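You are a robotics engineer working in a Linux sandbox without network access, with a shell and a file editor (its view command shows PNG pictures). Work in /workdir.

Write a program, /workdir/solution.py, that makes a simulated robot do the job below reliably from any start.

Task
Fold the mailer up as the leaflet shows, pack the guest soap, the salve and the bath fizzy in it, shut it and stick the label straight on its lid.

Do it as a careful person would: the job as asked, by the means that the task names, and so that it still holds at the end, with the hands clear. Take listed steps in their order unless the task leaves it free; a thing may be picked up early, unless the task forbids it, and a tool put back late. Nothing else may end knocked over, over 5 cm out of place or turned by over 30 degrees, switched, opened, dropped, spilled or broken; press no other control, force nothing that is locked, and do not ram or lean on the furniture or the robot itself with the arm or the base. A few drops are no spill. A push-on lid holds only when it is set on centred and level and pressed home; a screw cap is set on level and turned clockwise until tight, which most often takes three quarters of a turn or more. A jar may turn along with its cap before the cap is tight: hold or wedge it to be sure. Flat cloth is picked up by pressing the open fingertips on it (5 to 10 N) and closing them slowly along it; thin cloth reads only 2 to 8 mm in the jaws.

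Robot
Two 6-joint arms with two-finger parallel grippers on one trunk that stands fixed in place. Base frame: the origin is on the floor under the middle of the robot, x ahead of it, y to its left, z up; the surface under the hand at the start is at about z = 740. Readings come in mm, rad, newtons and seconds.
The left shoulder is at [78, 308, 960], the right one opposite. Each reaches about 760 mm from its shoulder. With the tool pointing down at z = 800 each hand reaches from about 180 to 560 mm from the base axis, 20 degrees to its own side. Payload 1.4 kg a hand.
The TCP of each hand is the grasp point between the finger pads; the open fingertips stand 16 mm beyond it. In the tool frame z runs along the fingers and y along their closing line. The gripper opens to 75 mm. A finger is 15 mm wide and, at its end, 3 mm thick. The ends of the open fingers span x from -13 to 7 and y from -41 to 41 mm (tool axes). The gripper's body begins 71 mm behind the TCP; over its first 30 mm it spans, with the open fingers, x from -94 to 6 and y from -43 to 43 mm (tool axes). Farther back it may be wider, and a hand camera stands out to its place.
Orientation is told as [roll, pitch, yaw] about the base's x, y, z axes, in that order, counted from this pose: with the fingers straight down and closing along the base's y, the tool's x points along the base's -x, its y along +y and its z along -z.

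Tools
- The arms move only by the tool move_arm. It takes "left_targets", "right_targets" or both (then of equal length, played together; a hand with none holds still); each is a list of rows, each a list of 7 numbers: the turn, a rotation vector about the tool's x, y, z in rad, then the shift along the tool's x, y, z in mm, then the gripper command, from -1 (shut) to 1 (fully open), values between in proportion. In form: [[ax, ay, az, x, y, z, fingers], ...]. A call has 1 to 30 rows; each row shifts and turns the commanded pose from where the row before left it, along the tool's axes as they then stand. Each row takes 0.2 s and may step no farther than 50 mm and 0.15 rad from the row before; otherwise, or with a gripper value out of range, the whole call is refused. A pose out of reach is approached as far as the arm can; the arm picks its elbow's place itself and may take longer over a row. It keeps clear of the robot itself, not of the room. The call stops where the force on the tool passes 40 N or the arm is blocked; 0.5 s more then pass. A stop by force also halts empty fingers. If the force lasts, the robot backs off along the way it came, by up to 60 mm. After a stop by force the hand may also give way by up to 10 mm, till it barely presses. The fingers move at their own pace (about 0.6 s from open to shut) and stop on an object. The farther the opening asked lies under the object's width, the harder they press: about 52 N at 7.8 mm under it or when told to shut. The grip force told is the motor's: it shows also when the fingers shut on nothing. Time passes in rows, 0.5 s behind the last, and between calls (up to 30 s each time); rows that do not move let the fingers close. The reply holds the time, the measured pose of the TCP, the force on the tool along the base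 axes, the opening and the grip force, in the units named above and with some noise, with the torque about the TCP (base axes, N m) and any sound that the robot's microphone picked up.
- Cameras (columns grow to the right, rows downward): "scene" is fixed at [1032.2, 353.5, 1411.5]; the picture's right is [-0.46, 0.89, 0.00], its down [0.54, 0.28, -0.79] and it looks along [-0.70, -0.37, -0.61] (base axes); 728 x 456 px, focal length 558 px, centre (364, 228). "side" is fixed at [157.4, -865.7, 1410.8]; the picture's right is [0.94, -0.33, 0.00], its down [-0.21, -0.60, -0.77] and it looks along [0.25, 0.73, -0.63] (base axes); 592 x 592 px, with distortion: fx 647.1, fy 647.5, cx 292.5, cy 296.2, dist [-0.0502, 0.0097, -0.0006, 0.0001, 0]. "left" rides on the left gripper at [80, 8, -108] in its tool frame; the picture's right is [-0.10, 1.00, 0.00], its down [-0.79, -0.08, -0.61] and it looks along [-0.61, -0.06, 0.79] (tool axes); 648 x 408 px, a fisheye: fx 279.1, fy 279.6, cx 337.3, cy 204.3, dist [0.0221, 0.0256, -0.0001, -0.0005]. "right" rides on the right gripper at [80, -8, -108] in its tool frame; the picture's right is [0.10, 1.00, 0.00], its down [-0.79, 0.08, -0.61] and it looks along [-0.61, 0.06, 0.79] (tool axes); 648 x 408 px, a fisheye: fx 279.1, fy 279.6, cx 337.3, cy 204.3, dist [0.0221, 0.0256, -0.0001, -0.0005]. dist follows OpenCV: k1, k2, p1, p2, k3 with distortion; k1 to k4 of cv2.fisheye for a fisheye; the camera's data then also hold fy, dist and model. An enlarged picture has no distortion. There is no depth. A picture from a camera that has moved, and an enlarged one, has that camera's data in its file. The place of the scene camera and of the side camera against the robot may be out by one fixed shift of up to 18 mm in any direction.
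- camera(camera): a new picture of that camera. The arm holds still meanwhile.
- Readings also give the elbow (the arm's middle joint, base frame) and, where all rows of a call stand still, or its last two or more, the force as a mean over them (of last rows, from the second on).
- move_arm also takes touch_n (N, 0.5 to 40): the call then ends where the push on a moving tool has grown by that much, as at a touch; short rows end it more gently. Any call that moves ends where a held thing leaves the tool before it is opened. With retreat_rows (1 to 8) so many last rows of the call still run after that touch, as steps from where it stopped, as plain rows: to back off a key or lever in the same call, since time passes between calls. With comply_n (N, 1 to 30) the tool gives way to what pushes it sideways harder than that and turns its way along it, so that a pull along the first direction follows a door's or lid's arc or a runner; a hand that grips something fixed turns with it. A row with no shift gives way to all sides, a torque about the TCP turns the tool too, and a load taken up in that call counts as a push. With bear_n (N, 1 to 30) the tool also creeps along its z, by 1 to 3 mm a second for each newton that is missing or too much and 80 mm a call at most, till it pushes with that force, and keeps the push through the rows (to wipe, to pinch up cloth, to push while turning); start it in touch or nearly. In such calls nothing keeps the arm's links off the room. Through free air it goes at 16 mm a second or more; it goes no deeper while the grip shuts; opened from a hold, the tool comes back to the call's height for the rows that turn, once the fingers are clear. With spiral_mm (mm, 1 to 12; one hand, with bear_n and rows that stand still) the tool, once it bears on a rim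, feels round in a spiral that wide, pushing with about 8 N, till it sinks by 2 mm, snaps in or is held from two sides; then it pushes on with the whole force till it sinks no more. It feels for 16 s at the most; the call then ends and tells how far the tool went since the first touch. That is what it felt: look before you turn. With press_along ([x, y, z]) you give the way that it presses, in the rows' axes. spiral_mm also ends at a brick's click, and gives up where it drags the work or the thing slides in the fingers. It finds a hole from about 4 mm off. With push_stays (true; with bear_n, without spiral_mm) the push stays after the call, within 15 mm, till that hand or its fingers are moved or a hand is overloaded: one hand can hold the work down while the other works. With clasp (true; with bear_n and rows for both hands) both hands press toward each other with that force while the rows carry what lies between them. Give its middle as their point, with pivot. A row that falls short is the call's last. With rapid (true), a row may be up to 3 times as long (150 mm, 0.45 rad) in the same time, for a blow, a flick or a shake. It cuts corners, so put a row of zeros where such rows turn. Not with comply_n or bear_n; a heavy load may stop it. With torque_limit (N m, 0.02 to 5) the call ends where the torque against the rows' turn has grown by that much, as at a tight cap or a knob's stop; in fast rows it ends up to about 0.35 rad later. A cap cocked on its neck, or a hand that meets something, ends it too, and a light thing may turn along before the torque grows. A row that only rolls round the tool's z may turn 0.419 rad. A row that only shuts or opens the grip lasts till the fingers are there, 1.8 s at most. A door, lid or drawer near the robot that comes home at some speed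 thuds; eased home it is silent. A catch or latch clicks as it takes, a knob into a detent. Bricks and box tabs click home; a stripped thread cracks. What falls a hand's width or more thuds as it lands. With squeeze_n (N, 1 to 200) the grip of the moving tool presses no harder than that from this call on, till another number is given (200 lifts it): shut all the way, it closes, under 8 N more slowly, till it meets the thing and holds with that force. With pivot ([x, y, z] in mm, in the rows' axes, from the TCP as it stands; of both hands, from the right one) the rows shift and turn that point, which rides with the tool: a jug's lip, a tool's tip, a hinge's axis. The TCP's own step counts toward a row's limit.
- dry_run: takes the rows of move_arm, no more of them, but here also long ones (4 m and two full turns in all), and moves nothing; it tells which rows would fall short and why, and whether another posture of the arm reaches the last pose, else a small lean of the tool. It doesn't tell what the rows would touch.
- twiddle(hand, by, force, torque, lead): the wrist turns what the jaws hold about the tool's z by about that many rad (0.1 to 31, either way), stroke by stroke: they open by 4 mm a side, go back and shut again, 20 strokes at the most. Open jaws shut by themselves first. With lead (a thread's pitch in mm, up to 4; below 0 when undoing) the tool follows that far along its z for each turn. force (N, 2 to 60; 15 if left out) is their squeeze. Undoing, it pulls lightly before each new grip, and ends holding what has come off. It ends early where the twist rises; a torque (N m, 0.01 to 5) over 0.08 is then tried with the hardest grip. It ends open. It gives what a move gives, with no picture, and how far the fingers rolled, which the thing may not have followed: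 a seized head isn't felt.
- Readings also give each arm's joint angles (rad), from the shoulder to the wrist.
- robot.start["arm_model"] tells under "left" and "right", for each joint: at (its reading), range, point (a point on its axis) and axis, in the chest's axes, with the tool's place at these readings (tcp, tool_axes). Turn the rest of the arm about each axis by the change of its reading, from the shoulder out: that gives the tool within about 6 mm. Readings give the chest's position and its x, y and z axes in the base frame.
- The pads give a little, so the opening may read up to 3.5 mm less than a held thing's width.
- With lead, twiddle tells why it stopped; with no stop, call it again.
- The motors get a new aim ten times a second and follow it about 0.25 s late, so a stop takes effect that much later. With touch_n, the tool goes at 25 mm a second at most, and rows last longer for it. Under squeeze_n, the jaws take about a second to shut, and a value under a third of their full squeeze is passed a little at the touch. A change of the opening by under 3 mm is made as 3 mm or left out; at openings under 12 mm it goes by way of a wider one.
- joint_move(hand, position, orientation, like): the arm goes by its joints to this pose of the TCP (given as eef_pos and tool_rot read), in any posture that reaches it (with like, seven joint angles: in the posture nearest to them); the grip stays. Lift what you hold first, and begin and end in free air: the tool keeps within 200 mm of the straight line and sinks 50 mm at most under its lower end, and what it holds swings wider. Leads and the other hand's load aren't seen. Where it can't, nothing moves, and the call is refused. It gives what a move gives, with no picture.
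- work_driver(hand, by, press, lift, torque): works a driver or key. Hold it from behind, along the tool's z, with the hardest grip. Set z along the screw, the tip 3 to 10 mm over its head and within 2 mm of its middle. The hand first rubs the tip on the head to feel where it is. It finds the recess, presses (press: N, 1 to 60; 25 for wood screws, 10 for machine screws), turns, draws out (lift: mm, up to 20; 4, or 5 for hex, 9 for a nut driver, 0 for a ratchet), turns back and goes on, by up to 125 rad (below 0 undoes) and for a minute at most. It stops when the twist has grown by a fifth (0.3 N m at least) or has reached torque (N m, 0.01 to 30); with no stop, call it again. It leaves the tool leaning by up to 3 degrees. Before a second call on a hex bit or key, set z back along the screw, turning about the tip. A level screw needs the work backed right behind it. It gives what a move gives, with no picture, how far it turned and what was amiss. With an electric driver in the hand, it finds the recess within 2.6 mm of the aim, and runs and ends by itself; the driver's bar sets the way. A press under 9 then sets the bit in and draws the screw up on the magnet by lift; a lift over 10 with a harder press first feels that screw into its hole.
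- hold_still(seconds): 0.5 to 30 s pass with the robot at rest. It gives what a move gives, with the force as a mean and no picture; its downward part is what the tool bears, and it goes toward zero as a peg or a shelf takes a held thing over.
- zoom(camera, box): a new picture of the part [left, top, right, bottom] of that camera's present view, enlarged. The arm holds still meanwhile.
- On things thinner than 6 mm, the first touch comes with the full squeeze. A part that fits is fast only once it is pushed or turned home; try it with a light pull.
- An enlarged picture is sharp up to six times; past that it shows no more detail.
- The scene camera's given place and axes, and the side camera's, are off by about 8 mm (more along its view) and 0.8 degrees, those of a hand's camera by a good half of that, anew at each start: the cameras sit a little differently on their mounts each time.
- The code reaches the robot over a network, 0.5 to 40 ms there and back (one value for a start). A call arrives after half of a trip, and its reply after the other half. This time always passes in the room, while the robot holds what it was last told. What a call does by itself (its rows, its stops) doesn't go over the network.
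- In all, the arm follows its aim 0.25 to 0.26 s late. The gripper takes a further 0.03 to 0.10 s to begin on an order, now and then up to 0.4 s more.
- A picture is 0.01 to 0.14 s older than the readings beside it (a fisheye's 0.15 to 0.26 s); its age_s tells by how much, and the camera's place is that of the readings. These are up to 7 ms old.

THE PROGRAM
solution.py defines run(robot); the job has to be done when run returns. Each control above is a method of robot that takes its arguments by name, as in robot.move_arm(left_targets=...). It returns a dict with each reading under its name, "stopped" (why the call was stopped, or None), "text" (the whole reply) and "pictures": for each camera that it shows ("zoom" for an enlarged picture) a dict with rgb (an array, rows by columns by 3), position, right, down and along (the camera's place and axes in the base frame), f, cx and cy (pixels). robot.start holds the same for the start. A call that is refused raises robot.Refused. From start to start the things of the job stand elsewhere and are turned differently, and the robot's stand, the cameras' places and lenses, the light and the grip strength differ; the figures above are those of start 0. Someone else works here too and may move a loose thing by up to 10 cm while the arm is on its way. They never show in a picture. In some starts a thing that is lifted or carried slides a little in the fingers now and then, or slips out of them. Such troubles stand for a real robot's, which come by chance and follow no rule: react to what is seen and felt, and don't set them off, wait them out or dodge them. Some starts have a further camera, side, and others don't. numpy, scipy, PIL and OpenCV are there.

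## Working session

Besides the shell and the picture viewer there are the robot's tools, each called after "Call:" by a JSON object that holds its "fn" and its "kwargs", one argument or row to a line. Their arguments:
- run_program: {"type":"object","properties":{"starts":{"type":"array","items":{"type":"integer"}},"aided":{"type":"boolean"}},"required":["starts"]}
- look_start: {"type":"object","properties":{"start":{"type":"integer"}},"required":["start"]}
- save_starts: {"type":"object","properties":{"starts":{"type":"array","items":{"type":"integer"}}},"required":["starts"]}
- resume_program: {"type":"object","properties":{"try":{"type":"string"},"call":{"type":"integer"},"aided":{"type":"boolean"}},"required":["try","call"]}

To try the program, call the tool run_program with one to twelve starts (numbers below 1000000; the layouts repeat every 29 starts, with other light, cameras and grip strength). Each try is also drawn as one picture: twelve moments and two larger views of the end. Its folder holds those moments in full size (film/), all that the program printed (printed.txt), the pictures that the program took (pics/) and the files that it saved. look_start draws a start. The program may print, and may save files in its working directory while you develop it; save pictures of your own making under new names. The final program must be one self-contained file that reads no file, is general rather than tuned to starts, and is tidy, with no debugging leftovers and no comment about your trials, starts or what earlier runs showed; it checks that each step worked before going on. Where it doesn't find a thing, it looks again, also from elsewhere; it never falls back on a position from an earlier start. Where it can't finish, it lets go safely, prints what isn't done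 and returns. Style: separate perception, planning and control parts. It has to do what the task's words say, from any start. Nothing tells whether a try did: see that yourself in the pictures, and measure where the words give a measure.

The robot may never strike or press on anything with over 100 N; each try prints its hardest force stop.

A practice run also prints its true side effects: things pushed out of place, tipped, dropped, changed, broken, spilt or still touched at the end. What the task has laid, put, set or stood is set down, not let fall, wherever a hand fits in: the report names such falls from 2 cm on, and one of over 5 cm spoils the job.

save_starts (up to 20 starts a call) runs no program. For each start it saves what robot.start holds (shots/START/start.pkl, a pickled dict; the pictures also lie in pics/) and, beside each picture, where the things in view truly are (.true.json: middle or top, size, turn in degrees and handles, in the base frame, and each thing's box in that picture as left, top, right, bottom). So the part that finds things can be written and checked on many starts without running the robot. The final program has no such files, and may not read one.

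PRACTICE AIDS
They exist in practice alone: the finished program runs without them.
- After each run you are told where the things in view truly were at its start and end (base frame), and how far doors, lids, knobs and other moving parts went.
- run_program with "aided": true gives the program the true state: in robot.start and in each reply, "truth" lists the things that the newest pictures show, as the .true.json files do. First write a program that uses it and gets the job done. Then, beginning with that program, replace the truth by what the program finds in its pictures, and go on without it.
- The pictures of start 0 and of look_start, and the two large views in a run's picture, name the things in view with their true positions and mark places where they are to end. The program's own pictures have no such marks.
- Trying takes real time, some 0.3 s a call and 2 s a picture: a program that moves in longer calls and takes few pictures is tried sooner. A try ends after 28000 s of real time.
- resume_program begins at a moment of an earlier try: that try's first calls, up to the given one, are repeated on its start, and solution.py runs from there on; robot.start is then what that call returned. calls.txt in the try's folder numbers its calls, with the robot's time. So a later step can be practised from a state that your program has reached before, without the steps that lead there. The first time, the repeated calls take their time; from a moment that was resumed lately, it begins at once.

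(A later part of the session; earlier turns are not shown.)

```bash
cd /workdir && cat > tmp/e.py <<'E'
from rep import *
rep('src/20_arm.py','''    """This pose, or the nearest one that the joints allow."""
    angles = np.clip(joint_angles(hand, tip), JOINT_LOW + 0.01, JOINT_HIGH - 0.01)
    return as_right(hand, arm_chain(angles)[0])
''','''    """This pose, or the nearest one that the joints allow; shoulder and wrist make up for bending the elbow."""
    angles = joint_angles(hand, tip)
    angles += max(0.0, JOINT_LOW[2] + 0.01 - angles[2]) * np.array([0, -0.49, 1, -0.51, 0, 0])
    return as_right(hand, arm_chain(np.clip(angles, JOINT_LOW + 0.01, JOINT_HIGH - 0.01))[0])
''')
rep('src/42_room.py','''            return min(self.free(hand, balls), gap_between(balls, obstacles))

        def steps''','''            return np.array([self.free(hand, balls), gap_between(balls, obstacles)])

        def steps''','count = np.arange(len(way))','count = np.arange(len(way))[:, None]','np.argsort(count % 5, kind="stable")','np.argsort(count[:, 0] % 5, kind="stable")',
'lack += max(0.0, wanted[index] - clearance(way[index])) ** 2','lack += np.sum(np.maximum(wanted[index] - clearance(way[index]), 0) ** 2)')
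E
PYTHONPATH=. python tmp/e.py; ./py tmp/t2.py | tail -3; cat > tmp/t3.py <<'E'
from t1 import *
for d in sorted(glob.glob('runs/109_start*')+glob.glob('runs/107_start10[2-6]')):
    for n in GOODS: case(d,n,False)
E
./py tmp/t3.py | sed 's/runs.1.._start//; s/guest //; s/bath //' | paste - - -
```

```text
[697.2 308.1 838.3] [697.2 308.1 838.3] [ -4.9  73.5  22.9  48.5  69.3 -26.8] [ -4.7  69.4  30.8  42.   70.5 -29.2]
[699.1 308.2 837.6] [698.  308.1 837.5] [ -4.8  74.5  21.2  49.3  69.3 -26.8] [ -4.7  74.4  21.2  46.7  70.5 -29.3]
[699.2 308.1 837.2] [698.1 308.  837.1] [ -4.8  74.5  21.2  49.2  69.3 -26.7] [ -4.7  74.4  21.2  46.6  70.5 -29.2]
102 soap [ 9. 27.] 27.0 0.5s	102 salve [18. 44.] 44.0 0.2s	102 fizzy [ 5. 43.] 43.0 0.3s
103 soap [ 9. 27.] 27.0 0.4s	103 salve [18. 44.] 44.0 0.4s	103 fizzy [19. 43.] 43.0 0.7s
104 soap [9. 5.] 5.0 0.1s	104 salve [18. 44.] 44.0 0.1s	104 fizzy [19. 35.] 35.0 0.1s
105 soap [ 9. 27.] 27.0 0.3s	105 salve [19. 43.] 43.0 0.4s	105 fizzy [19. 31.] 31.0 0.5s
106 soap [ 9. 27.] 27.0 0.3s	106 salve [18. 44.] 44.0 0.5s	106 fizzy [19. 25.] 25.0 0.5s
101 soap [ 9. 27.] 27.0 0.3s	101 salve [17. 44.] 44.0 0.1s	101 fizzy [17. 43.] 43.0 0.4s
116 soap [ 5. 27.] 27.0 0.5s	116 salve [16. 43.] 43.0 0.1s	116 fizzy [ 4. 43.] 43.0 0.3s
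117 soap [ 9. 27.] 27.0 0.3s	117 salve [18. 44.] 44.0 0.5s	117 fizzy [18. 28.] 28.0 0.6s
118 soap [-12.  27.] 27.0 0.2s	118 salve [18. 43.] 43.0 0.2s	118 fizzy [-21.  43.] 43.0 0.1s
119 soap [ 9. 22.] 22.0 0.3s	119 salve [18. 43.] 43.0 0.5s	119 fizzy [18. 30.] 30.0 0.6s
120 soap [ 9. 27.] 27.0 0.3s	120 salve [17. 44.] 44.0 0.2s	120 fizzy [16. 29.] 29.0 0.4s
121 soap [ 8. 27.] 27.0 0.3s	121 salve [15. 44.] 44.0 0.3s	121 fizzy [15. 30.] 30.0 0.5s
122 soap [ 9. 27.] 27.0 0.4s	122 salve [18. 44.] 44.0 0.3s	122 fizzy [18. 29.] 29.0 0.6s
123 soap [ 9. 12.] 12.0 0.5s	123 salve [16. 43.] 43.0 0.5s	123 fizzy [13. 43.] 43.0 0.6s
124 soap [ 9. 27.] 27.0 0.3s	124 salve [18. 44.] 44.0 0.2s	124 fizzy [17. 39.] 39.0 0.4s
94 soap [ 9. 11.] 11.0 0.5s	94 salve [17. 43.] 43.0 0.4s	94 fizzy [15. 43.] 43.0 0.6s
97 soap [ 8. 27.] 27.0 0.1s	97 salve [15. 44.] 44.0 0.1s	97 fizzy [14. 29.] 29.0 0.2s
```

```bash
cd /workdir; ./lg.sh 109 118 pack fold_flaps | head -8; cat > tmp/t3.py <<'E'
from t1 import *
case('runs/109_start118','bath fizzy')
E
./py tmp/t3.py; for d in runs/109_start*; do grep -a '!!' $d/log.txt | grep -av "click\|held thing left" | sed "s#^#${d:14} #" | cut -c1-170; done; grep -ac "ERR" runs/109_start*/log.txt | tr '\n' ' '
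```

```text
===== pack call 341
    plan_place packing 356,-174,-88 (-23) -> 357,-142,-90 (26) 1.6s
#348 hold_side R(95,-23,22) F(-1,-1,0) g8.6 | back=89 
#350 carry R(95,-23,25) F(0,3,-4) g8.6 | off -1,-2,0 z3 tilt0
#351 carry R(96,-24,22) F(0,-1,3) g8.6 | off 1,-3,1
#352 let_go R(97,-25,100) F(-1,0,-5) g29.4 | off 1,-3,0
#358   observe move_box None 354,-143,-89 moved 1,-3,1   
    fit guest soap 1.0,-1.0,-0.5,0.0
[460. 171. 838.] [ 11.  33.  92.  49.  61. -78.] bath fizzy 43 free 43 obst 171 24
[437. 133. 846.] [ 16.  33.  90.  52.  59. -74.] bath fizzy 53 free 53 obst 140 25
[411.  98. 856.] [ 21.  33.  89.  56.  58. -70.] salve 63 free 63 obst 103 25
[381.  67. 865.] [ 26.  32.  87.  59.  56. -66.] salve 83 free 83 obst 77 25
[366.  35. 870.] [ 31.  34.  83.  61.  57. -62.] tray 96 free 96 obst 53 25
[363.  -3. 869.] [ 37.  38.  77.  61.  59. -57.] tray 111 free 101 obst 22 14
[354. -42. 868.] [ 42.  42.  70.  62.  62. -51.] tray 134 free 100 obst 4 17
[340. -81. 867.] [ 48.  46.  63.  62.  65. -46.] trunk 154 free 99 obst 14 7
[ 321. -119.  865.] [ 53.  50.  56.  62.  68. -41.] trunk 134 free 97 obst 31 9
[ 295. -157.  863.] [ 59.  54.  50.  63.  70. -35.] trunk 108 free 95 obst 27 26
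[ 320. -182.  852.] [ 59.  59.  43.  59.  75. -33.] trunk 129 free 84 obst 8 26
[ 343. -206.  842.] [ 60.  64.  36.  56.  80. -31.] trunk 140 free 75 obst -8 26
[ 364. -228.  835.] [ 61.  69.  30.  52.  85. -29.] trunk 132 free 61 obst -21 26
runs/109_start118 bath fizzy [-21.  43.] 43.0 0.1s
123    !![345] heard: thud
123    !![346] heard: thud
97    !![453] the left forearm leant on something, up to 16 N
97    !![454] the left forearm leant on something, up to 16 N
97    !![455] the left forearm leant on something, up to 15 N
runs/109_start101/log.txt:7 runs/109_start116/log.txt:3 runs/109_start117/log.txt:0 runs/109_start118/log.txt:3 runs/109_start119/log.txt:1 runs/109_start120/log.txt:2 runs/109_start121/log.txt:3 runs/109_start122/log.txt:1 runs/109_start123/log.txt:1 runs/109_start124/log.txt:1 runs/109_start94/log.txt:1 runs/109_start97/log.txt:4 
```

```bash
cd /workdir && grep -a "leant" runs/09[135]_start*/log.txt runs/10[0679]_start*/log.txt | sed 's/.log.txt: *//; s/the //; s/on something, up to//' | cut -c6-90 | paste - - ; ./lg.sh 109 97 pack fold_tuck
```

```text
109_start97!![453] left forearm leant  16 N	109_start97!![454] left forearm leant  16 N
109_start97!![455] left forearm leant  15 N	
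===== pack call 387
    fit guest soap 6.5,-2.5,1.5,0.0
    floor 5.6
    fit guest soap -7.0,1.5,-1.0,0.0
   !![399] stopped in row 8 (left hand): the held thing left the tool; 
    find_goods {'bath fizzy': '434,366,0', 'guest soap': '348,278,-58', 'salve': '426,283,0'}
    find_goods {'bath fizzy': '432,365,0', 'guest soap': '346,280,122', 'salve': '423,284,0'}
    fit guest soap -3.0,-2.0,1.0,0.0
    floor -2.6
    fit guest soap 3.0,0.0,-1.0,0.0
#430 set_down L(0,4,12) F(0,0,2) g47.7 | back=89 
#432 set_down L(1,6,94) F(-1,0,-4) g57.7 
    fit salve 2.5,1.5,0.0,0.0
    floor 2.3
    fit salve -1.0,0.0,0.0,0.0
   !![453] the left forearm leant on something, up to 16 N
#453 set_down L(-39,33,37) F(-4,-2,14) g47.0 | lid=7 | off 0,3,0 z8 tilt8
   !![454] the left forearm leant on something, up to 16 N
   !![455] the left forearm leant on something, up to 15 N
#455 set_down L(-55,7,96) F(-1,-1,-2) g58.1 | lid=2 | off 0,3,0
    fit bath fizzy 0.5,2.0,0.0,0.0
    floor 3.9
    fit bath fizzy 3.5,-2.0,0.0,0.0
#474   observe set_down left 488,-16,-90 moved 0,1,-1   
#476 set_down L(54,7,18) F(2,1,2) g47.0 | off 0,2,0
#478 set_down L(54,7,101) F(-3,-4,-2) g57.7 | off 0,2,0
===== fold_flaps call 480
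    plan_place lid 488,-16,-90 (-72) -> 383,-2,-90 (18) 2.0s
#487 hold_side R(94,-22,23) F(1,-2,1) g8.5 
#489 carry R(94,-23,24) F(0,1,-4) g8.5 | off 1,0,-1
#490 carry R(95,-23,22) F(1,1,5) g8.5 | off 3,4,-1
#491 let_go R(95,-22,101) F(-1,0,-4) g29.6 | off 3,4,-1
#497   observe move_box None 385,-5,-91 moved 3,3,-1   
#502   observe fold_flap None 385,-5,-91 moved 0,0,0 lid=2  
#509 fold_flap L(-34,58,156) F(-4,-9,1) g2.2 | lid=0 
#517 fold_flap R(59,46,123) F(3,-5,2) g0.0 | rf=159 | off 0,2,0 z2 tilt1
#518 held L(-34,60,156) F(-4,-5,3) g2.2 R(59,46,123) F(3,-7,2) g0.0 | off 0,2,0 z2 tilt1
#519 fold_flap R(149,9,217) F(-1,-1,-3) g0.0 | rf=93 | off 0,2,0
#524   observe fold_flap right 387,-5,-90 moved 0,2,1 rf=95(93)  
#531 pinch_flap R(86,31,98) F(2,-2,2) g2.2 | rf=92 
#533 fold_flaps L(-59,61,226) F(0,-1,-2) g40.3 
#535 release_flap R(83,-22,113) F(-1,2,-1) g20.0 | lid=3 
#541   observe fold_flap None 387,-5,-90 moved 0,0,0 lid=4  
#548 fold_flap R(31,58,155) F(6,-9,3) g2.2 | lid=0 | off -1,0,-1 z1 tilt1
#556 fold_flap L(-58,45,127) F(-3,-6,2) g0.0 | lf=158 lid=2 | off 1,1,-1 z3 tilt2
#557 held L(-58,45,127) F(-3,-6,2) g0.0 R(32,59,155) F(4,-5,4) g2.2 | off 1,1,-1 z3 tilt2
#558 fold_flap L(-150,8,219) F(2,-5,-3) g0.0 | lf=92 | off 1,1,-1 z2 tilt2
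#563   observe fold_flap left 388,-3,-90 moved 0,1,0 lf=91(92)  
#570 pinch_flap L(-87,29,99) F(-1,-2,2) g2.2 | lf=90 | off 1,1,0 z2 tilt2
===== fold_tuck call 572
```

```bash
cd /workdir && grep -a plan_place runs/109_start97/log.txt; cat > tmp/t4.py <<'E'
from vw import *
for d in sorted(glob.glob('runs/109_start*')):
    if '123' in d: continue
    job=ck(d+'/ck_pack.pkl'); job.box=ck(d+'/ck_fold_flaps.pkl').box; room=job.room; ob=mailer_balls(job.box,job.angles); out=[]
    for name,(x,pitches) in zip(GOODS,BERTHS):
        tip,pitch=plan_pick(room,'left',name,job.goods,reachable_pitches(room,'left',job.box,x,pitches),job.obstacles('left')); del job.goods[name],room.blocks[name]
        p=job.path('left',[setting_down(x,pitch)])[0][0]; B=arm_balls('left',joint_angles('left',p)); D=(cdist(B[:,:3],ob[:,:3])-B[:,3:]-ob[:,3]).min(1)
        out.append(f"p{pitch:.0f} {D[:11].min():.0f}@{D[:11].argmin()} {D[11:].min():.0f}@{D[11:].argmin()} {why(room,'left',p)}")
    print(d[14:],place_of(job.box).round(),' | '.join(out))
E
./py tmp/t4.py; cat > tmp/t5.py <<'E'
from vw import *
O=observations('runs/109_start97'); n=[n for n in O if O[n][0]['tag']=='set_down']; print(n)
montage([v.rgb for k in n[1:] for c,v in decode(O[k]).items() if c!='right'],3,430)
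E
./py tmp/t5.py
```

```text
    plan_place flat 268,-77,-62 (-33) -> 283,-66,-82 (25) 2.3s
    plan_place walls 283,-68,-80 (-47) -> 368,-49,-88 (13) 2.8s
    plan_place ears 352,-54,-88 (16) -> 365,-56,-89 (23) 4.0s
    plan_place right side 367,-64,-88 (-12) -> 490,-13,-88 (26) 2.3s
    plan_place lid 488,-16,-90 (-72) -> 383,-2,-90 (18) 2.0s
101 [ 379. -106.  -91.] p33 19@10 43@0 53table0 | p0 21@9 7@0 58table2 | p20 11@2 14@0 44reach
116 [ 376. -133.  -90.] p33 18@5 44@0 53table0 | p0 21@9 8@0 39reach | p25 15@2 14@0 41reach
117 [374. -68. -91.] p33 19@10 45@0 53table0 | p0 22@9 8@0 58table2 | p20 11@2 16@0 71table2
118 [ 355. -143.  -90.] p33 19@10 49@0 39trun0 | p0 22@9 13@0 42reach | p25 15@2 18@0 44reach
119 [364. -60. -92.] p33 19@10 43@0 49trun0 | p20 20@10 5@0 71table2 | p25 15@2 12@0 73table2
120 [358. -89. -88.] p33 19@10 46@0 43trun0 | p0 21@9 10@0 58table2 | p20 11@2 17@0 69reach
121 [375. -74. -88.] p33 18@5 42@0 53table0 | p0 21@9 6@0 58table2 | p20 11@2 13@0 71reach
122 [367. -17. -88.] p33 19@10 43@0 51trun0 | p0 22@9 6@0 58table2 | p20 11@2 14@0 71table2
124 [355. -11. -92.] p33 19@10 41@0 40trun0 | p0 22@9 4@0 58table2 | p20 11@2 11@0 71table2
94 [373. -58. -91.] p33 19@10 42@0 53table0 | p20 20@10 4@0 71table2 | p28 8@0 11@0 69table0
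97 [488. -16. -90.] p33 17@5 30@0 53table0 | p0 20@9 -7@0 50reach | p20 11@2 -2@0 38reach
[423, 446, 469]
```

View /workdir/tmp/m.png

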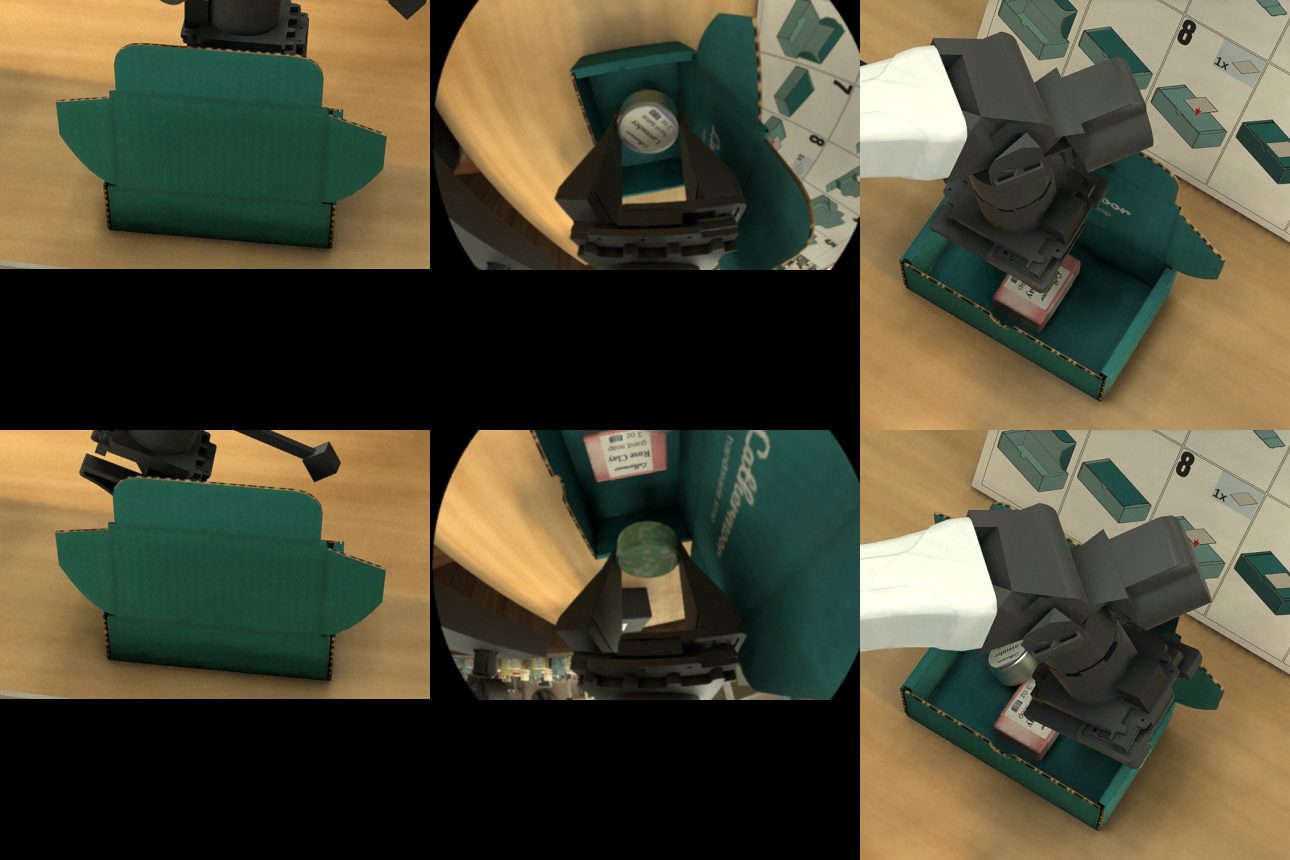

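```bash
cd /workdir && cat > tmp/e.py <<'E'
from rep import *
cut('src/48_places.py','    angles, footing, strokes = STAGES[stage]','def plan_place','''    angles, footing, strokes = STAGES[stage]
    mailer = mailer_balls(box, angles)
    spaces = [1.5 * room.clearance(mailer[:, :3]).min(), 2 * (box[0, 3] - room.table_edge - footing) + 20]
    for hand, stroke in strokes.items():
        for step in for_hand(hand, stroke):
            spaces.append(room.margin(hand, box @ step.pose, step.opening))
            if stage == "packing":   # the wrist has to get down past the upright lid
                spaces.append(14 + 2 * gap_between(arm_balls(hand, joint_angles(hand, box @ step.pose)), mailer))
    return np.array(spaces)


''')
E
PYTHONPATH=. python tmp/e.py; cat > tmp/t4.py <<'E'
from vw import *
for d in sorted(glob.glob('runs/109_start*')):
    job=ck(d+'/ck_pack.pkl'); r=room_for(job.room,'packing',job.box); g=job.better_place('packing','lid')
    print(d[14:],place_of(job.box).round(),r.min().round(),r.argmin(),None if g is None else (place_of(g).round(),room_for(job.room,'packing',g).min().round()))
E
./py tmp/t4.py
```

```text
101 [ 379. -106.  -90.] 36.0 5 None
116 [ 388. -169.  -86.] -36.0 12 (array([ 376., -132.,  -90.]), np.float64(26.0))
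117 [375. -66. -91.] 31.0 5 None
118 [ 356. -174.  -88.] -23.0 12 (array([ 357., -142.,  -90.]), np.float64(26.0))
119 [364. -58. -92.] 30.0 5 None
120 [357. -89. -88.] 25.0 20 None
121 [374. -73. -87.] 38.0 5 None
122 [368. -18. -89.] 29.0 5 None
123 [381. -31. -90.] 27.0 5 None
124 [356. -12. -92.] 25.0 5 None
94 [378. -52. -92.] 28.0 5 None
97 [488. -17. -89.] 15.0 5 (array([384., -12., -89.]), np.float64(26.0))
```

```bash
cd /workdir; python build.py exp/all.py
```

```text
(no output)
```

Call:
{"fn": "run_program", "kwargs": {
  "starts": [123,125,126,127,128,129,130,131,132,133,134,135],
  "aided": true
}}

```text
start 123: the program ran to its end; ended at 928 s after 605 calls; force stops 0; side effects: none; picture: runs/110_start123/film.png
truly, at the start (base frame, mm): mailer middle [421.0, -43.0, 741.0], turned -95.0 degrees; guest soap middle [693.0, 312.0, 757.0], turned -30.0 degrees; mailer inside top [425.0, -43.0, 743.0], turned -95.0 degrees; salve middle [627.0, 271.0, 756.0], turned -38.0 degrees; bath fizzy middle [657.0, 195.0, 756.0], turned 147.0 degrees; label middle [602.0, -473.0, 815.0], turned -65.0 degrees; body lotion bottle middle [299.0, 616.0, 842.0], turned 0.0 degrees; body lotion bottle middle [182.0, 611.0, 842.0], turned 1.0 degrees; body wash bottle middle [299.0, 617.0, 1155.0], turned 3.0 degrees; mailer front wall middle [336.0, -36.0, 741.0], turned to 0.0 degrees (shut 90.0, open 0.0); mailer right front ear middle [328.0, -155.0, 741.0], turned to -0.0 degrees (shut 90.0, open 0.0); body wash bottle middle [183.0, 619.0, 1155.0], turned 0.0 degrees; body lotion bottle middle [360.0, 656.0, 842.0], turned 7.0 degrees; body lotion bottle middle [417.0, 614.0, 842.0], turned 1.0 degrees; body lotion bottle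 middle [124.0, 656.0, 842.0], turned 5.0 degrees; body wash bottle middle [241.0, 663.0, 1155.0], turned 1.0 degrees
truly, at the end (base frame, mm): mailer middle [389.0, 11.0, 741.0], turned -91.0 degrees; label middle [387.0, -9.0, 799.0], turned -88.0 degrees; mailer left wall top middle [390.0, 107.0, 800.0], turned to 80.9 degrees (shut 90.0, open 0.0); mailer left front ear middle [358.0, 107.0, 770.0], turned to 89.5 degrees (shut 90.0, open 0.0); mailer right wall top middle [388.0, -84.0, 800.0], turned to 81.5 degrees (shut 90.0, open 0.0); mailer left outer wall middle [390.0, 110.0, 771.0], turned to 89.6 degrees (shut 90.0, open 0.0); mailer left inner wall middle [390.0, 103.0, 772.0], turned to 98.3 degrees (shut 90.0, open 0.0); mailer left lid wing middle [390.0, 99.0, 776.0], turned to 89.0 degrees (shut 90.0, open 0.0); mailer right front ear middle [356.0, -83.0, 770.0], turned to 89.5 degrees (shut 90.0, open 0.0); mailer right outer wall middle [388.0, -87.0, 771.0], turned to 89.6 degrees (shut 90.0, open 0.0); mailer right inner wall middle [388.0, -80.0, 772.0], turned to 97.7 degrees (shut 90.0, open 0.0); mailer right lid wing middle [388.0, -75.0, 776.0], turned to 90.9 degrees (shut 90.0, open 0.0); body lotion bottle middle [299.0, 616.0, 842.0], turned 0.0 degrees; body wash bottle middle [299.0, 617.0, 1155.0], turned 3.0 degrees; body lotion bottle middle [182.0, 611.0, 842.0], turned 1.0 degrees; body lotion bottle middle [417.0, 614.0, 842.0], turned 1.0 degrees
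truly, parts that move: mailer front wall turns from 90 (shut) to 0 (open) degrees: 0 at the start, -0.2 to 97.4 on the way, 89.1 at the end; mailer right front ear turns from 90 (shut) to 0 (open) degrees: -0 at the start, -0.1 to 154.8 on the way, 89.5 at the end; mailer right inner wall turns from 90 (shut) to 0 (open) degrees: 0 at the start, -1.4 to 109.7 on the way, 97.7 at the end; mailer right wall top turns from 90 (shut) to 0 (open) degrees: 0 at the start, -2 to 97.6 on the way, 81.5 at the end; mailer right outer wall turns from 90 (shut) to 0 (open) degrees: -0 at the start, -6 to 90.4 on the way, 89.6 at the end; mailer left inner wall turns from 90 (shut) to 0 (open) degrees: 0 at the start, -1.3 to 101.8 on the way, 98.3 at the end; mailer left front ear turns from 90 (shut) to 0 (open) degrees: -0 at the start, -0 to 142 on the way, 89.5 at the end; mailer left wall top turns from 90 (shut) to 0 (open) degrees: 0 at the start, -1.8 to 98.8 on the way, 80.9 at the end

start 125: the program ran to its end; ended at 902 s after 605 calls; force stops 0; side effects: none; picture: runs/110_start125/film.png
truly, at the start (base frame, mm): mailer middle [259.0, -78.0, 741.0], turned -108.0 degrees; guest soap middle [397.0, 395.0, 757.0], turned 7.0 degrees; mailer inside top [263.0, -79.0, 743.0], turned -108.0 degrees; salve middle [369.0, 323.0, 756.0], turned -1.0 degrees; bath fizzy middle [438.0, 280.0, 756.0], turned -176.0 degrees; label middle [341.0, -442.0, 815.0], turned -103.0 degrees; mailer back wall middle [341.0, -104.0, 741.0], turned to -0.0 degrees (shut 90.0, open 0.0); mailer front wall middle [178.0, -52.0, 741.0], turned to 0.0 degrees (shut 90.0, open 0.0); mailer left inner wall middle [317.0, 105.0, 741.0], turned to 0.0 degrees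 (shut 90.0, open 0.0); mailer left outer wall middle [298.0, 44.0, 741.0], turned to -0.0 degrees (shut 90.0, open 0.0); mailer left wall top middle [307.0, 74.0, 741.0], turned to 0.0 degrees (shut 90.0, open 0.0); mailer left back ear middle [375.0, 11.0, 741.0], turned to 0.0 degrees (shut 90.0, open 0.0); mailer left front ear middle [215.0, 62.0, 741.0], turned to -0.0 degrees (shut 90.0, open 0.0); mailer right outer wall middle [221.0, -200.0, 741.0], turned to -0.0 degrees (shut 90.0, open 0.0); mailer right back ear middle [303.0, -218.0, 741.0], turned to 0.0 degrees (shut 90.0, open 0.0); mailer right front ear middle [143.0, -167.0, 741.0], turned to -0.0 degrees (shut 90.0, open 0.0)
truly, at the end (base frame, mm): mailer middle [379.0, -6.0, 741.0], turned -89.0 degrees; label middle [383.0, -28.0, 799.0], turned -88.0 degrees; gift order tray middle [401.0, 340.0, 747.0], turned 4.0 degrees; label feeder middle [378.0, -450.0, 777.0], turned -103.0 degrees; mailer right wall top middle [380.0, -101.0, 800.0], turned to 81.9 degrees (shut 90.0, open 0.0); mailer left wall top middle [378.0, 89.0, 800.0], turned to 80.6 degrees (shut 90.0, open 0.0); mailer right outer wall middle [380.0, -105.0, 771.0], turned to 89.6 degrees (shut 90.0, open 0.0); mailer right inner wall middle [380.0, -97.0, 772.0], turned to 97.3 degrees (shut 90.0, open 0.0); mailer right lid wing middle [380.0, -93.0, 776.0], turned to 90.1 degrees (shut 90.0, open 0.0); mailer left outer wall middle [378.0, 92.0, 771.0], turned to 89.6 degrees (shut 90.0, open 0.0); mailer left inner wall middle [378.0, 85.0, 772.0], turned to 98.6 degrees (shut 90.0, open 0.0); mailer right back ear middle [411.0, -101.0, 769.0], turned to 89.5 degrees (shut 90.0, open 0.0); mailer left lid wing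 middle [379.0, 81.0, 776.0], turned to 89.0 degrees (shut 90.0, open 0.0); mailer left back ear middle [409.0, 89.0, 769.0], turned to 89.5 degrees (shut 90.0, open 0.0); body lotion bottle middle [267.0, 614.0, 842.0], turned 1.0 degrees; body wash bottle middle [268.0, 618.0, 1155.0], turned -3.0 degrees
truly, parts that move: mailer back wall turns from 90 (shut) to 0 (open) degrees: -0 at the start, -0.1 to 91.3 on the way, 91.3 at the end; mailer front wall turns from 90 (shut) to 0 (open) degrees: 0 at the start, 0 to 96.3 on the way, 89.1 at the end; mailer left inner wall turns from 90 (shut) to 0 (open) degrees: 0 at the start, -1.1 to 107.3 on the way, 98.6 at the end; mailer left outer wall turns from 90 (shut) to 0 (open) degrees: -0 at the start, -4.8 to 90.4 on the way, 89.6 at the end; mailer left wall top turns from 90 (shut) to 0 (open) degrees: 0 at the start, -1.6 to 99.2 on the way, 80.6 at the end; mailer left back ear turns from 90 (shut) to 0 (open) degrees: 0 at the start, -0.4 to 127.3 on the way, 89.5 at the end; mailer left front ear turns from 90 (shut) to 0 (open) degrees: -0 at the start, -0 to 141.2 on the way, 89.5 at the end; mailer right outer wall turns from 90 (shut) to 0 (open) degrees: -0 at the start, -6.7 to 90.4 on the way, 89.6 at the end

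start 126: the program ran to its end; ended at 426 s after 261 calls; force stops 1, the hardest at 51 N; side effects: wj mailer left front ear is still touched; wj mailer left back ear is still touched; wj mailer right roll is still touched; wj mailer right inner is still touched; picture: runs/110_start126/film.png
truly, at the start (base frame, mm): mailer middle [268.0, -75.0, 741.0], turned -61.0 degrees; guest soap middle [346.0, 281.0, 757.0], turned 123.0 degrees; mailer inside top [271.0, -73.0, 743.0], turned -61.0 degrees; salve middle [423.0, 288.0, 756.0], turned 115.0 degrees; bath fizzy middle [430.0, 369.0, 756.0], turned -60.0 degrees; label middle [373.0, -353.0, 815.0], turned -110.0 degrees; mailer left lid wing middle [365.0, 102.0, 741.0], turned to 0.0 degrees (shut 90.0, open 0.0); mailer left back ear middle [284.0, 70.0, 741.0], turned to 0.0 degrees (shut 90.0, open 0.0); gift order tray middle [393.0, 309.0, 747.0], turned 120.0 degrees; label feeder middle [409.0, -366.0, 777.0], turned -110.0 degrees; mailer lid middle [416.0, 7.0, 741.0], turned to -0.0 degrees (shut 90.0, open 0.0); mailer tuck flap middle [486.0, 45.0, 741.0], turned to -0.0 degrees (shut 90.0, open 0.0); mailer left inner wall middle [175.0, 93.0, 741.0], turned to 0.0 degrees (shut 90.0, open 0.0); mailer left wall top middle [191.0, 65.0, 741.0], turned to 0.0 degrees (shut 90.0, open 0.0); mailer left outer wall middle [206.0, 36.0, 741.0], turned to -0.0 degrees (shut 90.0, open 0.0); mailer back wall middle [343.0, -34.0, 741.0], turned to -0.0 degrees (shut 90.0, open 0.0)
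truly, at the end (base frame, mm): mailer middle [491.0, 8.0, 742.0], turned -86.0 degrees; guest soap middle [344.0, 289.0, 757.0], turned 122.0 degrees; mailer inside top [495.0, 8.0, 743.0], turned -86.0 degrees; salve middle [421.0, 293.0, 756.0], turned 114.0 degrees; bath fizzy middle [431.0, 374.0, 756.0], turned -62.0 degrees; label middle [373.0, -353.0, 815.0], turned -110.0 degrees; mailer left front ear middle [453.0, 100.0, 770.0], turned to 92.9 degrees (shut 90.0, open 0.0); mailer right wall top middle [497.0, -88.0, 803.0], turned to 12.0 degrees (shut 90.0, open 0.0); mailer left outer wall middle [483.0, 135.0, 742.0], turned to 0.8 degrees (shut 90.0, open 0.0); mailer left back ear middle [519.0, 104.0, 771.0], turned to 92.8 degrees (shut 90.0, open 0.0); mailer right inner wall middle [497.0, -85.0, 835.0], turned to -7.6 degrees (shut 90.0, open 0.0); mailer right outer wall middle [497.0, -90.0, 771.0], turned to 90.9 degrees (shut 90.0, open 0.0); mailer right front ear middle [464.0, -83.0, 770.0], turned to 104.0 degrees (shut 90.0, open 0.0); mailer left wall top middle [481.0, 168.0, 743.0], turned to 1.1 degrees (shut 90.0, open 0.0); mailer right back ear middle [531.0, -81.0, 771.0], turned to 98.5 degrees (shut 90.0, open 0.0); mailer right lid wing middle [542.0, -76.0, 857.0], turned to 89.4 degrees (shut 90.0, open 0.0)
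truly, parts that move: mailer left lid wing turns from 90 (shut) to 0 (open) degrees: 0 at the start, 0 to 0.1 on the way, 0.1 at the end; mailer left back ear turns from 90 (shut) to 0 (open) degrees: 0 at the start, -1.4 to 129.7 on the way, 92.8 at the end; mailer lid turns from 90 (shut) to 0 (open) degrees: -0 at the start, -1.9 to 5.4 on the way, 0.3 at the end; mailer tuck flap turns from 90 (shut) to 0 (open) degrees: -0 at the start, -0 to 0.1 on the way, 0 at the end; mailer left inner wall turns from 90 (shut) to 0 (open) degrees: 0 at the start, -0.1 to 1.2 on the way, 1.2 at the end; mailer left wall top turns from 90 (shut) to 0 (open) degrees: 0 at the start, -0.2 to 1.2 on the way, 1.1 at the end; mailer left outer wall turns from 90 (shut) to 0 (open) degrees: -0 at the start, -0 to 8.3 on the way, 0.8 at the end; mailer back wall turns from 90 (shut) to 0 (open) degrees: -0 at the start, -0 to 86 on the way, 85.7 at the end

start 127: the program ran to its end; ended at 912 s after 608 calls; force stops 0; side effects: none; picture: runs/110_start127/film.png
truly, at the start (base frame, mm): mailer middle [260.0, -120.0, 741.0], turned -80.0 degrees; guest soap middle [545.0, 230.0, 757.0], turned -123.0 degrees; mailer inside top [264.0, -120.0, 743.0], turned -80.0 degrees; salve middle [508.0, 298.0, 756.0], turned -131.0 degrees; bath fizzy middle [431.0, 272.0, 756.0], turned 54.0 degrees; label middle [358.0, -508.0, 815.0], turned -59.0 degrees; body wash bottle middle [268.0, 618.0, 1155.0], turned -3.0 degrees; mailer back wall middle [345.0, -106.0, 741.0], turned to -0.0 degrees (shut 90.0, open 0.0); mailer lid middle [427.0, -92.0, 741.0], turned to -0.0 degrees (shut 90.0, open 0.0); body wash bottle middle [385.0, 622.0, 1155.0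], turned 0.0 degrees; mailer right back ear middle [363.0, -224.0, 741.0], turned to 0.0 degrees (shut 90.0, open 0.0); mailer left back ear middle [323.0, 12.0, 741.0], turned to 0.0 degrees (shut 90.0, open 0.0); body lotion bottle middle [267.0, 614.0, 842.0], turned 1.0 degrees; body wash bottle middle [209.0, 663.0, 1155.0], turned -1.0 degrees; body wash bottle middle [326.0, 663.0, 1155.0], turned 7.0 degrees; mailer right outer wall middle [281.0, -246.0, 741.0], turned to -0.0 degrees (shut 90.0, open 0.0)
truly, at the end (base frame, mm): mailer middle [411.0, 8.0, 741.0], turned -77.0 degrees; label middle [414.0, -14.0, 799.0], turned -76.0 degrees; label feeder middle [391.0, -489.0, 777.0], turned -59.0 degrees; mailer left wall top middle [390.0, 100.0, 800.0], turned to 80.4 degrees (shut 90.0, open 0.0); mailer left outer wall middle [389.0, 103.0, 771.0], turned to 89.6 degrees (shut 90.0, open 0.0); mailer left front ear middle [359.0, 93.0, 770.0], turned to 89.5 degrees (shut 90.0, open 0.0); mailer left inner wall middle [391.0, 97.0, 772.0], turned to 98.8 degrees (shut 90.0, open 0.0); mailer left lid wing middle [392.0, 93.0, 776.0], turned to 89.4 degrees (shut 90.0, open 0.0); gift order tray middle [501.0, 263.0, 747.0], turned -126.0 degrees; mailer right wall top middle [433.0, -85.0, 800.0], turned to 81.3 degrees (shut 90.0, open 0.0); mailer right front ear middle [402.0, -92.0, 770.0], turned to 89.5 degrees (shut 90.0, open 0.0); mailer right outer wall middle [434.0, -88.0, 771.0], turned to 89.6 degrees (shut 90.0, open 0.0); mailer right inner wall middle [432.0, -81.0, 772.0], turned to 97.9 degrees (shut 90.0, open 0.0); mailer right lid wing middle [431.0, -77.0, 776.0], turned to 91.1 degrees (shut 90.0, open 0.0); body lotion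 bottle middle [267.0, 614.0, 842.0], turned 1.0 degrees; body wash bottle middle [268.0, 618.0, 1155.0], turned -3.0 degrees
truly, parts that move: mailer back wall turns from 90 (shut) to 0 (open) degrees: -0 at the start, -0 to 91.3 on the way, 91.3 at the end; mailer lid turns from 90 (shut) to 0 (open) degrees: -0 at the start, -1.2 to 91.1 on the way, 91.1 at the end; mailer right back ear turns from 90 (shut) to 0 (open) degrees: 0 at the start, 0 to 140.7 on the way, 89.5 at the end; mailer left back ear turns from 90 (shut) to 0 (open) degrees: 0 at the start, -0.9 to 125.2 on the way, 89.5 at the end; mailer right outer wall turns from 90 (shut) to 0 (open) degrees: -0 at the start, -6.6 to 90.4 on the way, 89.6 at the end; mailer right inner wall turns from 90 (shut) to 0 (open) degrees: 0 at the start, -1.5 to 100.1 on the way, 97.9 at the end; mailer right wall top turns from 90 (shut) to 0 (open) degrees: 0 at the start, -2.1 to 99.2 on the way, 81.3 at the end; mailer right front ear turns from 90 (shut) to 0 (open) degrees: -0 at the start, -0 to 152.8 on the way, 89.5 at the end

start 128: the program ran to its end; ended at 913 s after 606 calls; force stops 0; side effects: none; picture: runs/110_start128/film.png
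truly, at the start (base frame, mm): mailer middle [384.0, -6.0, 741.0], turned -85.0 degrees; guest soap middle [316.0, 333.0, 757.0], turned 109.0 degrees; mailer inside top [388.0, -5.0, 743.0], turned -85.0 degrees; salve middle [393.0, 321.0, 756.0], turned 101.0 degrees; bath fizzy middle [419.0, 397.0, 756.0], turned -74.0 degrees; label middle [420.0, -360.0, 815.0], turned -58.0 degrees; mailer front wall middle [299.0, -13.0, 741.0], turned to 0.0 degrees (shut 90.0, open 0.0); mailer left inner wall middle [367.0, 185.0, 741.0], turned to 0.0 degrees (shut 90.0, open 0.0); mailer right front ear middle [310.0, -132.0, 741.0], turned to -0.0 degrees (shut 90.0, open 0.0); gift order tray middle [369.0, 348.0, 747.0], turned 106.0 degrees; mailer left wall top middle [370.0, 154.0, 741.0], turned to 0.0 degrees (shut 90.0, open 0.0); mailer left front ear middle [289.0, 106.0, 741.0], turned to -0.0 degrees (shut 90.0, open 0.0); mailer right outer wall middle [395.0, -133.0, 741.0], turned to -0.0 degrees (shut 90.0, open 0.0); mailer left outer wall middle [373.0, 121.0, 741.0], turned to -0.0 degrees (shut 90.0, open 0.0); mailer right wall top middle [398.0, -165.0, 741.0], turned to 0.0 degrees (shut 90.0, open 0.0); mailer back wall middle [469.0, 2.0, 741.0], turned to -0.0 degrees (shut 90.0, open 0.0)
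truly, at the end (base frame, mm): mailer middle [394.0, -18.0, 741.0], turned -85.0 degrees; label middle [399.0, -39.0, 799.0], turned -84.0 degrees; gift order tray middle [369.0, 348.0, 747.0], turned 106.0 degrees; label feeder middle [452.0, -340.0, 777.0], turned -58.0 degrees; mailer right wall top middle [403.0, -113.0, 800.0], turned to 80.5 degrees (shut 90.0, open 0.0); mailer right front ear middle [371.0, -116.0, 770.0], turned to 89.5 degrees (shut 90.0, open 0.0); mailer left wall top middle [385.0, 76.0, 800.0], turned to 81.2 degrees (shut 90.0, open 0.0); mailer right outer wall middle [403.0, -116.0, 771.0], turned to 89.6 degrees (shut 90.0, open 0.0); mailer right inner wall middle [402.0, -109.0, 772.0], turned to 98.7 degrees (shut 90.0, open 0.0); mailer right lid wing middle [402.0, -105.0, 776.0], turned to 90.6 degrees (shut 90.0, open 0.0); mailer left front ear middle [353.0, 73.0, 770.0], turned to 89.5 degrees (shut 90.0, open 0.0); mailer left outer wall middle [384.0, 80.0, 771.0], turned to 89.6 degrees (shut 90.0, open 0.0); mailer left inner wall middle [385.0, 73.0, 772.0], turned to 98.0 degrees (shut 90.0, open 0.0); mailer left lid wing middle [386.0, 69.0, 776.0], turned to 89.0 degrees (shut 90.0, open 0.0); mailer front wall middle [337.0, -24.0, 770.0], turned to 89.2 degrees (shut 90.0, open 0.0); mailer lid middle [394.0, -18.0, 797.0], turned to 91.2 degrees (shut 90.0, open 0.0)
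truly, parts that move: mailer front wall turns from 90 (shut) to 0 (open) degrees: 0 at the start, 0 to 97.2 on the way, 89.2 at the end; mailer left inner wall turns from 90 (shut) to 0 (open) degrees: 0 at the start, -1.2 to 109.2 on the way, 98 at the end; mailer right front ear turns from 90 (shut) to 0 (open) degrees: -0 at the start, -0 to 155.7 on the way, 89.5 at the end; mailer left wall top turns from 90 (shut) to 0 (open) degrees: 0 at the start, -1.8 to 99.1 on the way, 81.2 at the end; mailer left front ear turns from 90 (shut) to 0 (open) degrees: -0 at the start, -0 to 142 on the way, 89.5 at the end; mailer right outer wall turns from 90 (shut) to 0 (open) degrees: -0 at the start, -5.3 to 90.3 on the way, 89.6 at the end; mailer left outer wall turns from 90 (shut) to 0 (open) degrees: -0 at the start, -5.9 to 90.4 on the way, 89.6 at the end; mailer right wall top turns from 90 (shut) to 0 (open) degrees: 0 at the start, -1.7 to 91.9 on the way, 80.5 at the end

start 129: the program ran to its end; ended at 913 s after 596 calls; force stops 0; side effects: none; picture: runs/110_start129/film.png
truly, at the start (base frame, mm): mailer middle [273.0, -20.0, 741.0], turned -124.0 degrees; guest soap middle [457.0, 297.0, 757.0], turned 126.0 degrees; mailer inside top [276.0, -23.0, 743.0], turned -124.0 degrees; salve middle [534.0, 308.0, 756.0], turned 118.0 degrees; bath fizzy middle [537.0, 389.0, 756.0], turned -57.0 degrees; label middle [356.0, -433.0, 815.0], turned -94.0 degrees; mailer back wall middle [344.0, -68.0, 741.0], turned to -0.0 degrees (shut 90.0, open 0.0); mailer right back ear middle [275.0, -167.0, 741.0], turned to 0.0 degrees (shut 90.0, open 0.0); mailer lid middle [413.0, -115.0, 741.0], turned to -0.0 degrees (shut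 90.0, open 0.0); body lotion bottle middle [267.0, 664.0, 842.0], turned 1.0 degrees; body wash bottle middle [268.0, 668.0, 1155.0], turned -3.0 degrees; mailer right lid wing middle [353.0, -205.0, 741.0], turned to 0.0 degrees (shut 90.0, open 0.0); mailer right outer wall middle [201.0, -126.0, 741.0], turned to -0.0 degrees (shut 90.0, open 0.0); body lotion bottle middle [149.0, 666.0, 842.0], turned 0.0 degrees; body wash bottle middle [149.0, 668.0, 1155.0], turned 3.0 degrees; mailer left back ear middle [409.0, 32.0, 741.0], turned to 0.0 degrees (shut 90.0, open 0.0)
truly, at the end (base frame, mm): mailer middle [393.0, -7.0, 741.0], turned -86.0 degrees; label middle [393.0, -28.0, 799.0], turned -87.0 degrees; label feeder middle [394.0, -436.0, 777.0], turned -94.0 degrees; mailer right wall top middle [399.0, -102.0, 800.0], turned to 80.4 degrees (shut 90.0, open 0.0); mailer right front ear middle [367.0, -104.0, 769.0], turned to 89.5 degrees (shut 90.0, open 0.0); mailer left wall top middle [387.0, 88.0, 800.0], turned to 80.1 degrees (shut 90.0, open 0.0); mailer right outer wall middle [399.0, -105.0, 771.0], turned to 89.6 degrees (shut 90.0, open 0.0); mailer right inner wall middle [399.0, -98.0, 772.0], turned to 98.8 degrees (shut 90.0, open 0.0); mailer right lid wing middle [399.0, -93.0, 776.0], turned to 91.1 degrees (shut 90.0, open 0.0); mailer left front ear middle [355.0, 86.0, 769.0], turned to 89.5 degrees (shut 90.0, open 0.0); gift order tray middle [503.0, 328.0, 747.0], turned 123.0 degrees; mailer left outer wall middle [387.0, 91.0, 771.0], turned to 89.6 degrees (shut 90.0, open 0.0); mailer left inner wall middle [387.0, 84.0, 772.0], turned to 99.1 degrees (shut 90.0, open 0.0); mailer left lid wing middle [388.0, 80.0,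 776.0], turned to 89.0 degrees (shut 90.0, open 0.0); mailer front wall middle [336.0, -10.0, 770.0], turned to 89.3 degrees (shut 90.0, open 0.0); mailer lid middle [393.0, -7.0, 797.0], turned to 91.2 degrees (shut 90.0, open 0.0)
truly, parts that move: mailer back wall turns from 90 (shut) to 0 (open) degrees: -0 at the start, -0 to 91.3 on the way, 91.2 at the end; mailer right back ear turns from 90 (shut) to 0 (open) degrees: 0 at the start, 0 to 131.9 on the way, 89.5 at the end; mailer lid turns from 90 (shut) to 0 (open) degrees: -0 at the start, -0.8 to 91.4 on the way, 91.2 at the end; mailer right lid wing turns from 90 (shut) to 0 (open) degrees: 0 at the start, -9.4 to 166 on the way, 91.1 at the end; mailer right outer wall turns from 90 (shut) to 0 (open) degrees: -0 at the start, -6.6 to 90.4 on the way, 89.6 at the end; mailer left back ear turns from 90 (shut) to 0 (open) degrees: 0 at the start, 0 to 128.3 on the way, 89.5 at the end; mailer right inner wall turns from 90 (shut) to 0 (open) degrees: 0 at the start, -1.5 to 110.4 on the way, 98.8 at the end; mailer left front ear turns from 90 (shut) to 0 (open) degrees: -0 at the start, -0 to 142.1 on the way, 89.5 at the end

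start 130: the program ran to its end; ended at 854 s after 567 calls; force stops 0; side effects: none; picture: runs/110_start130/film.png
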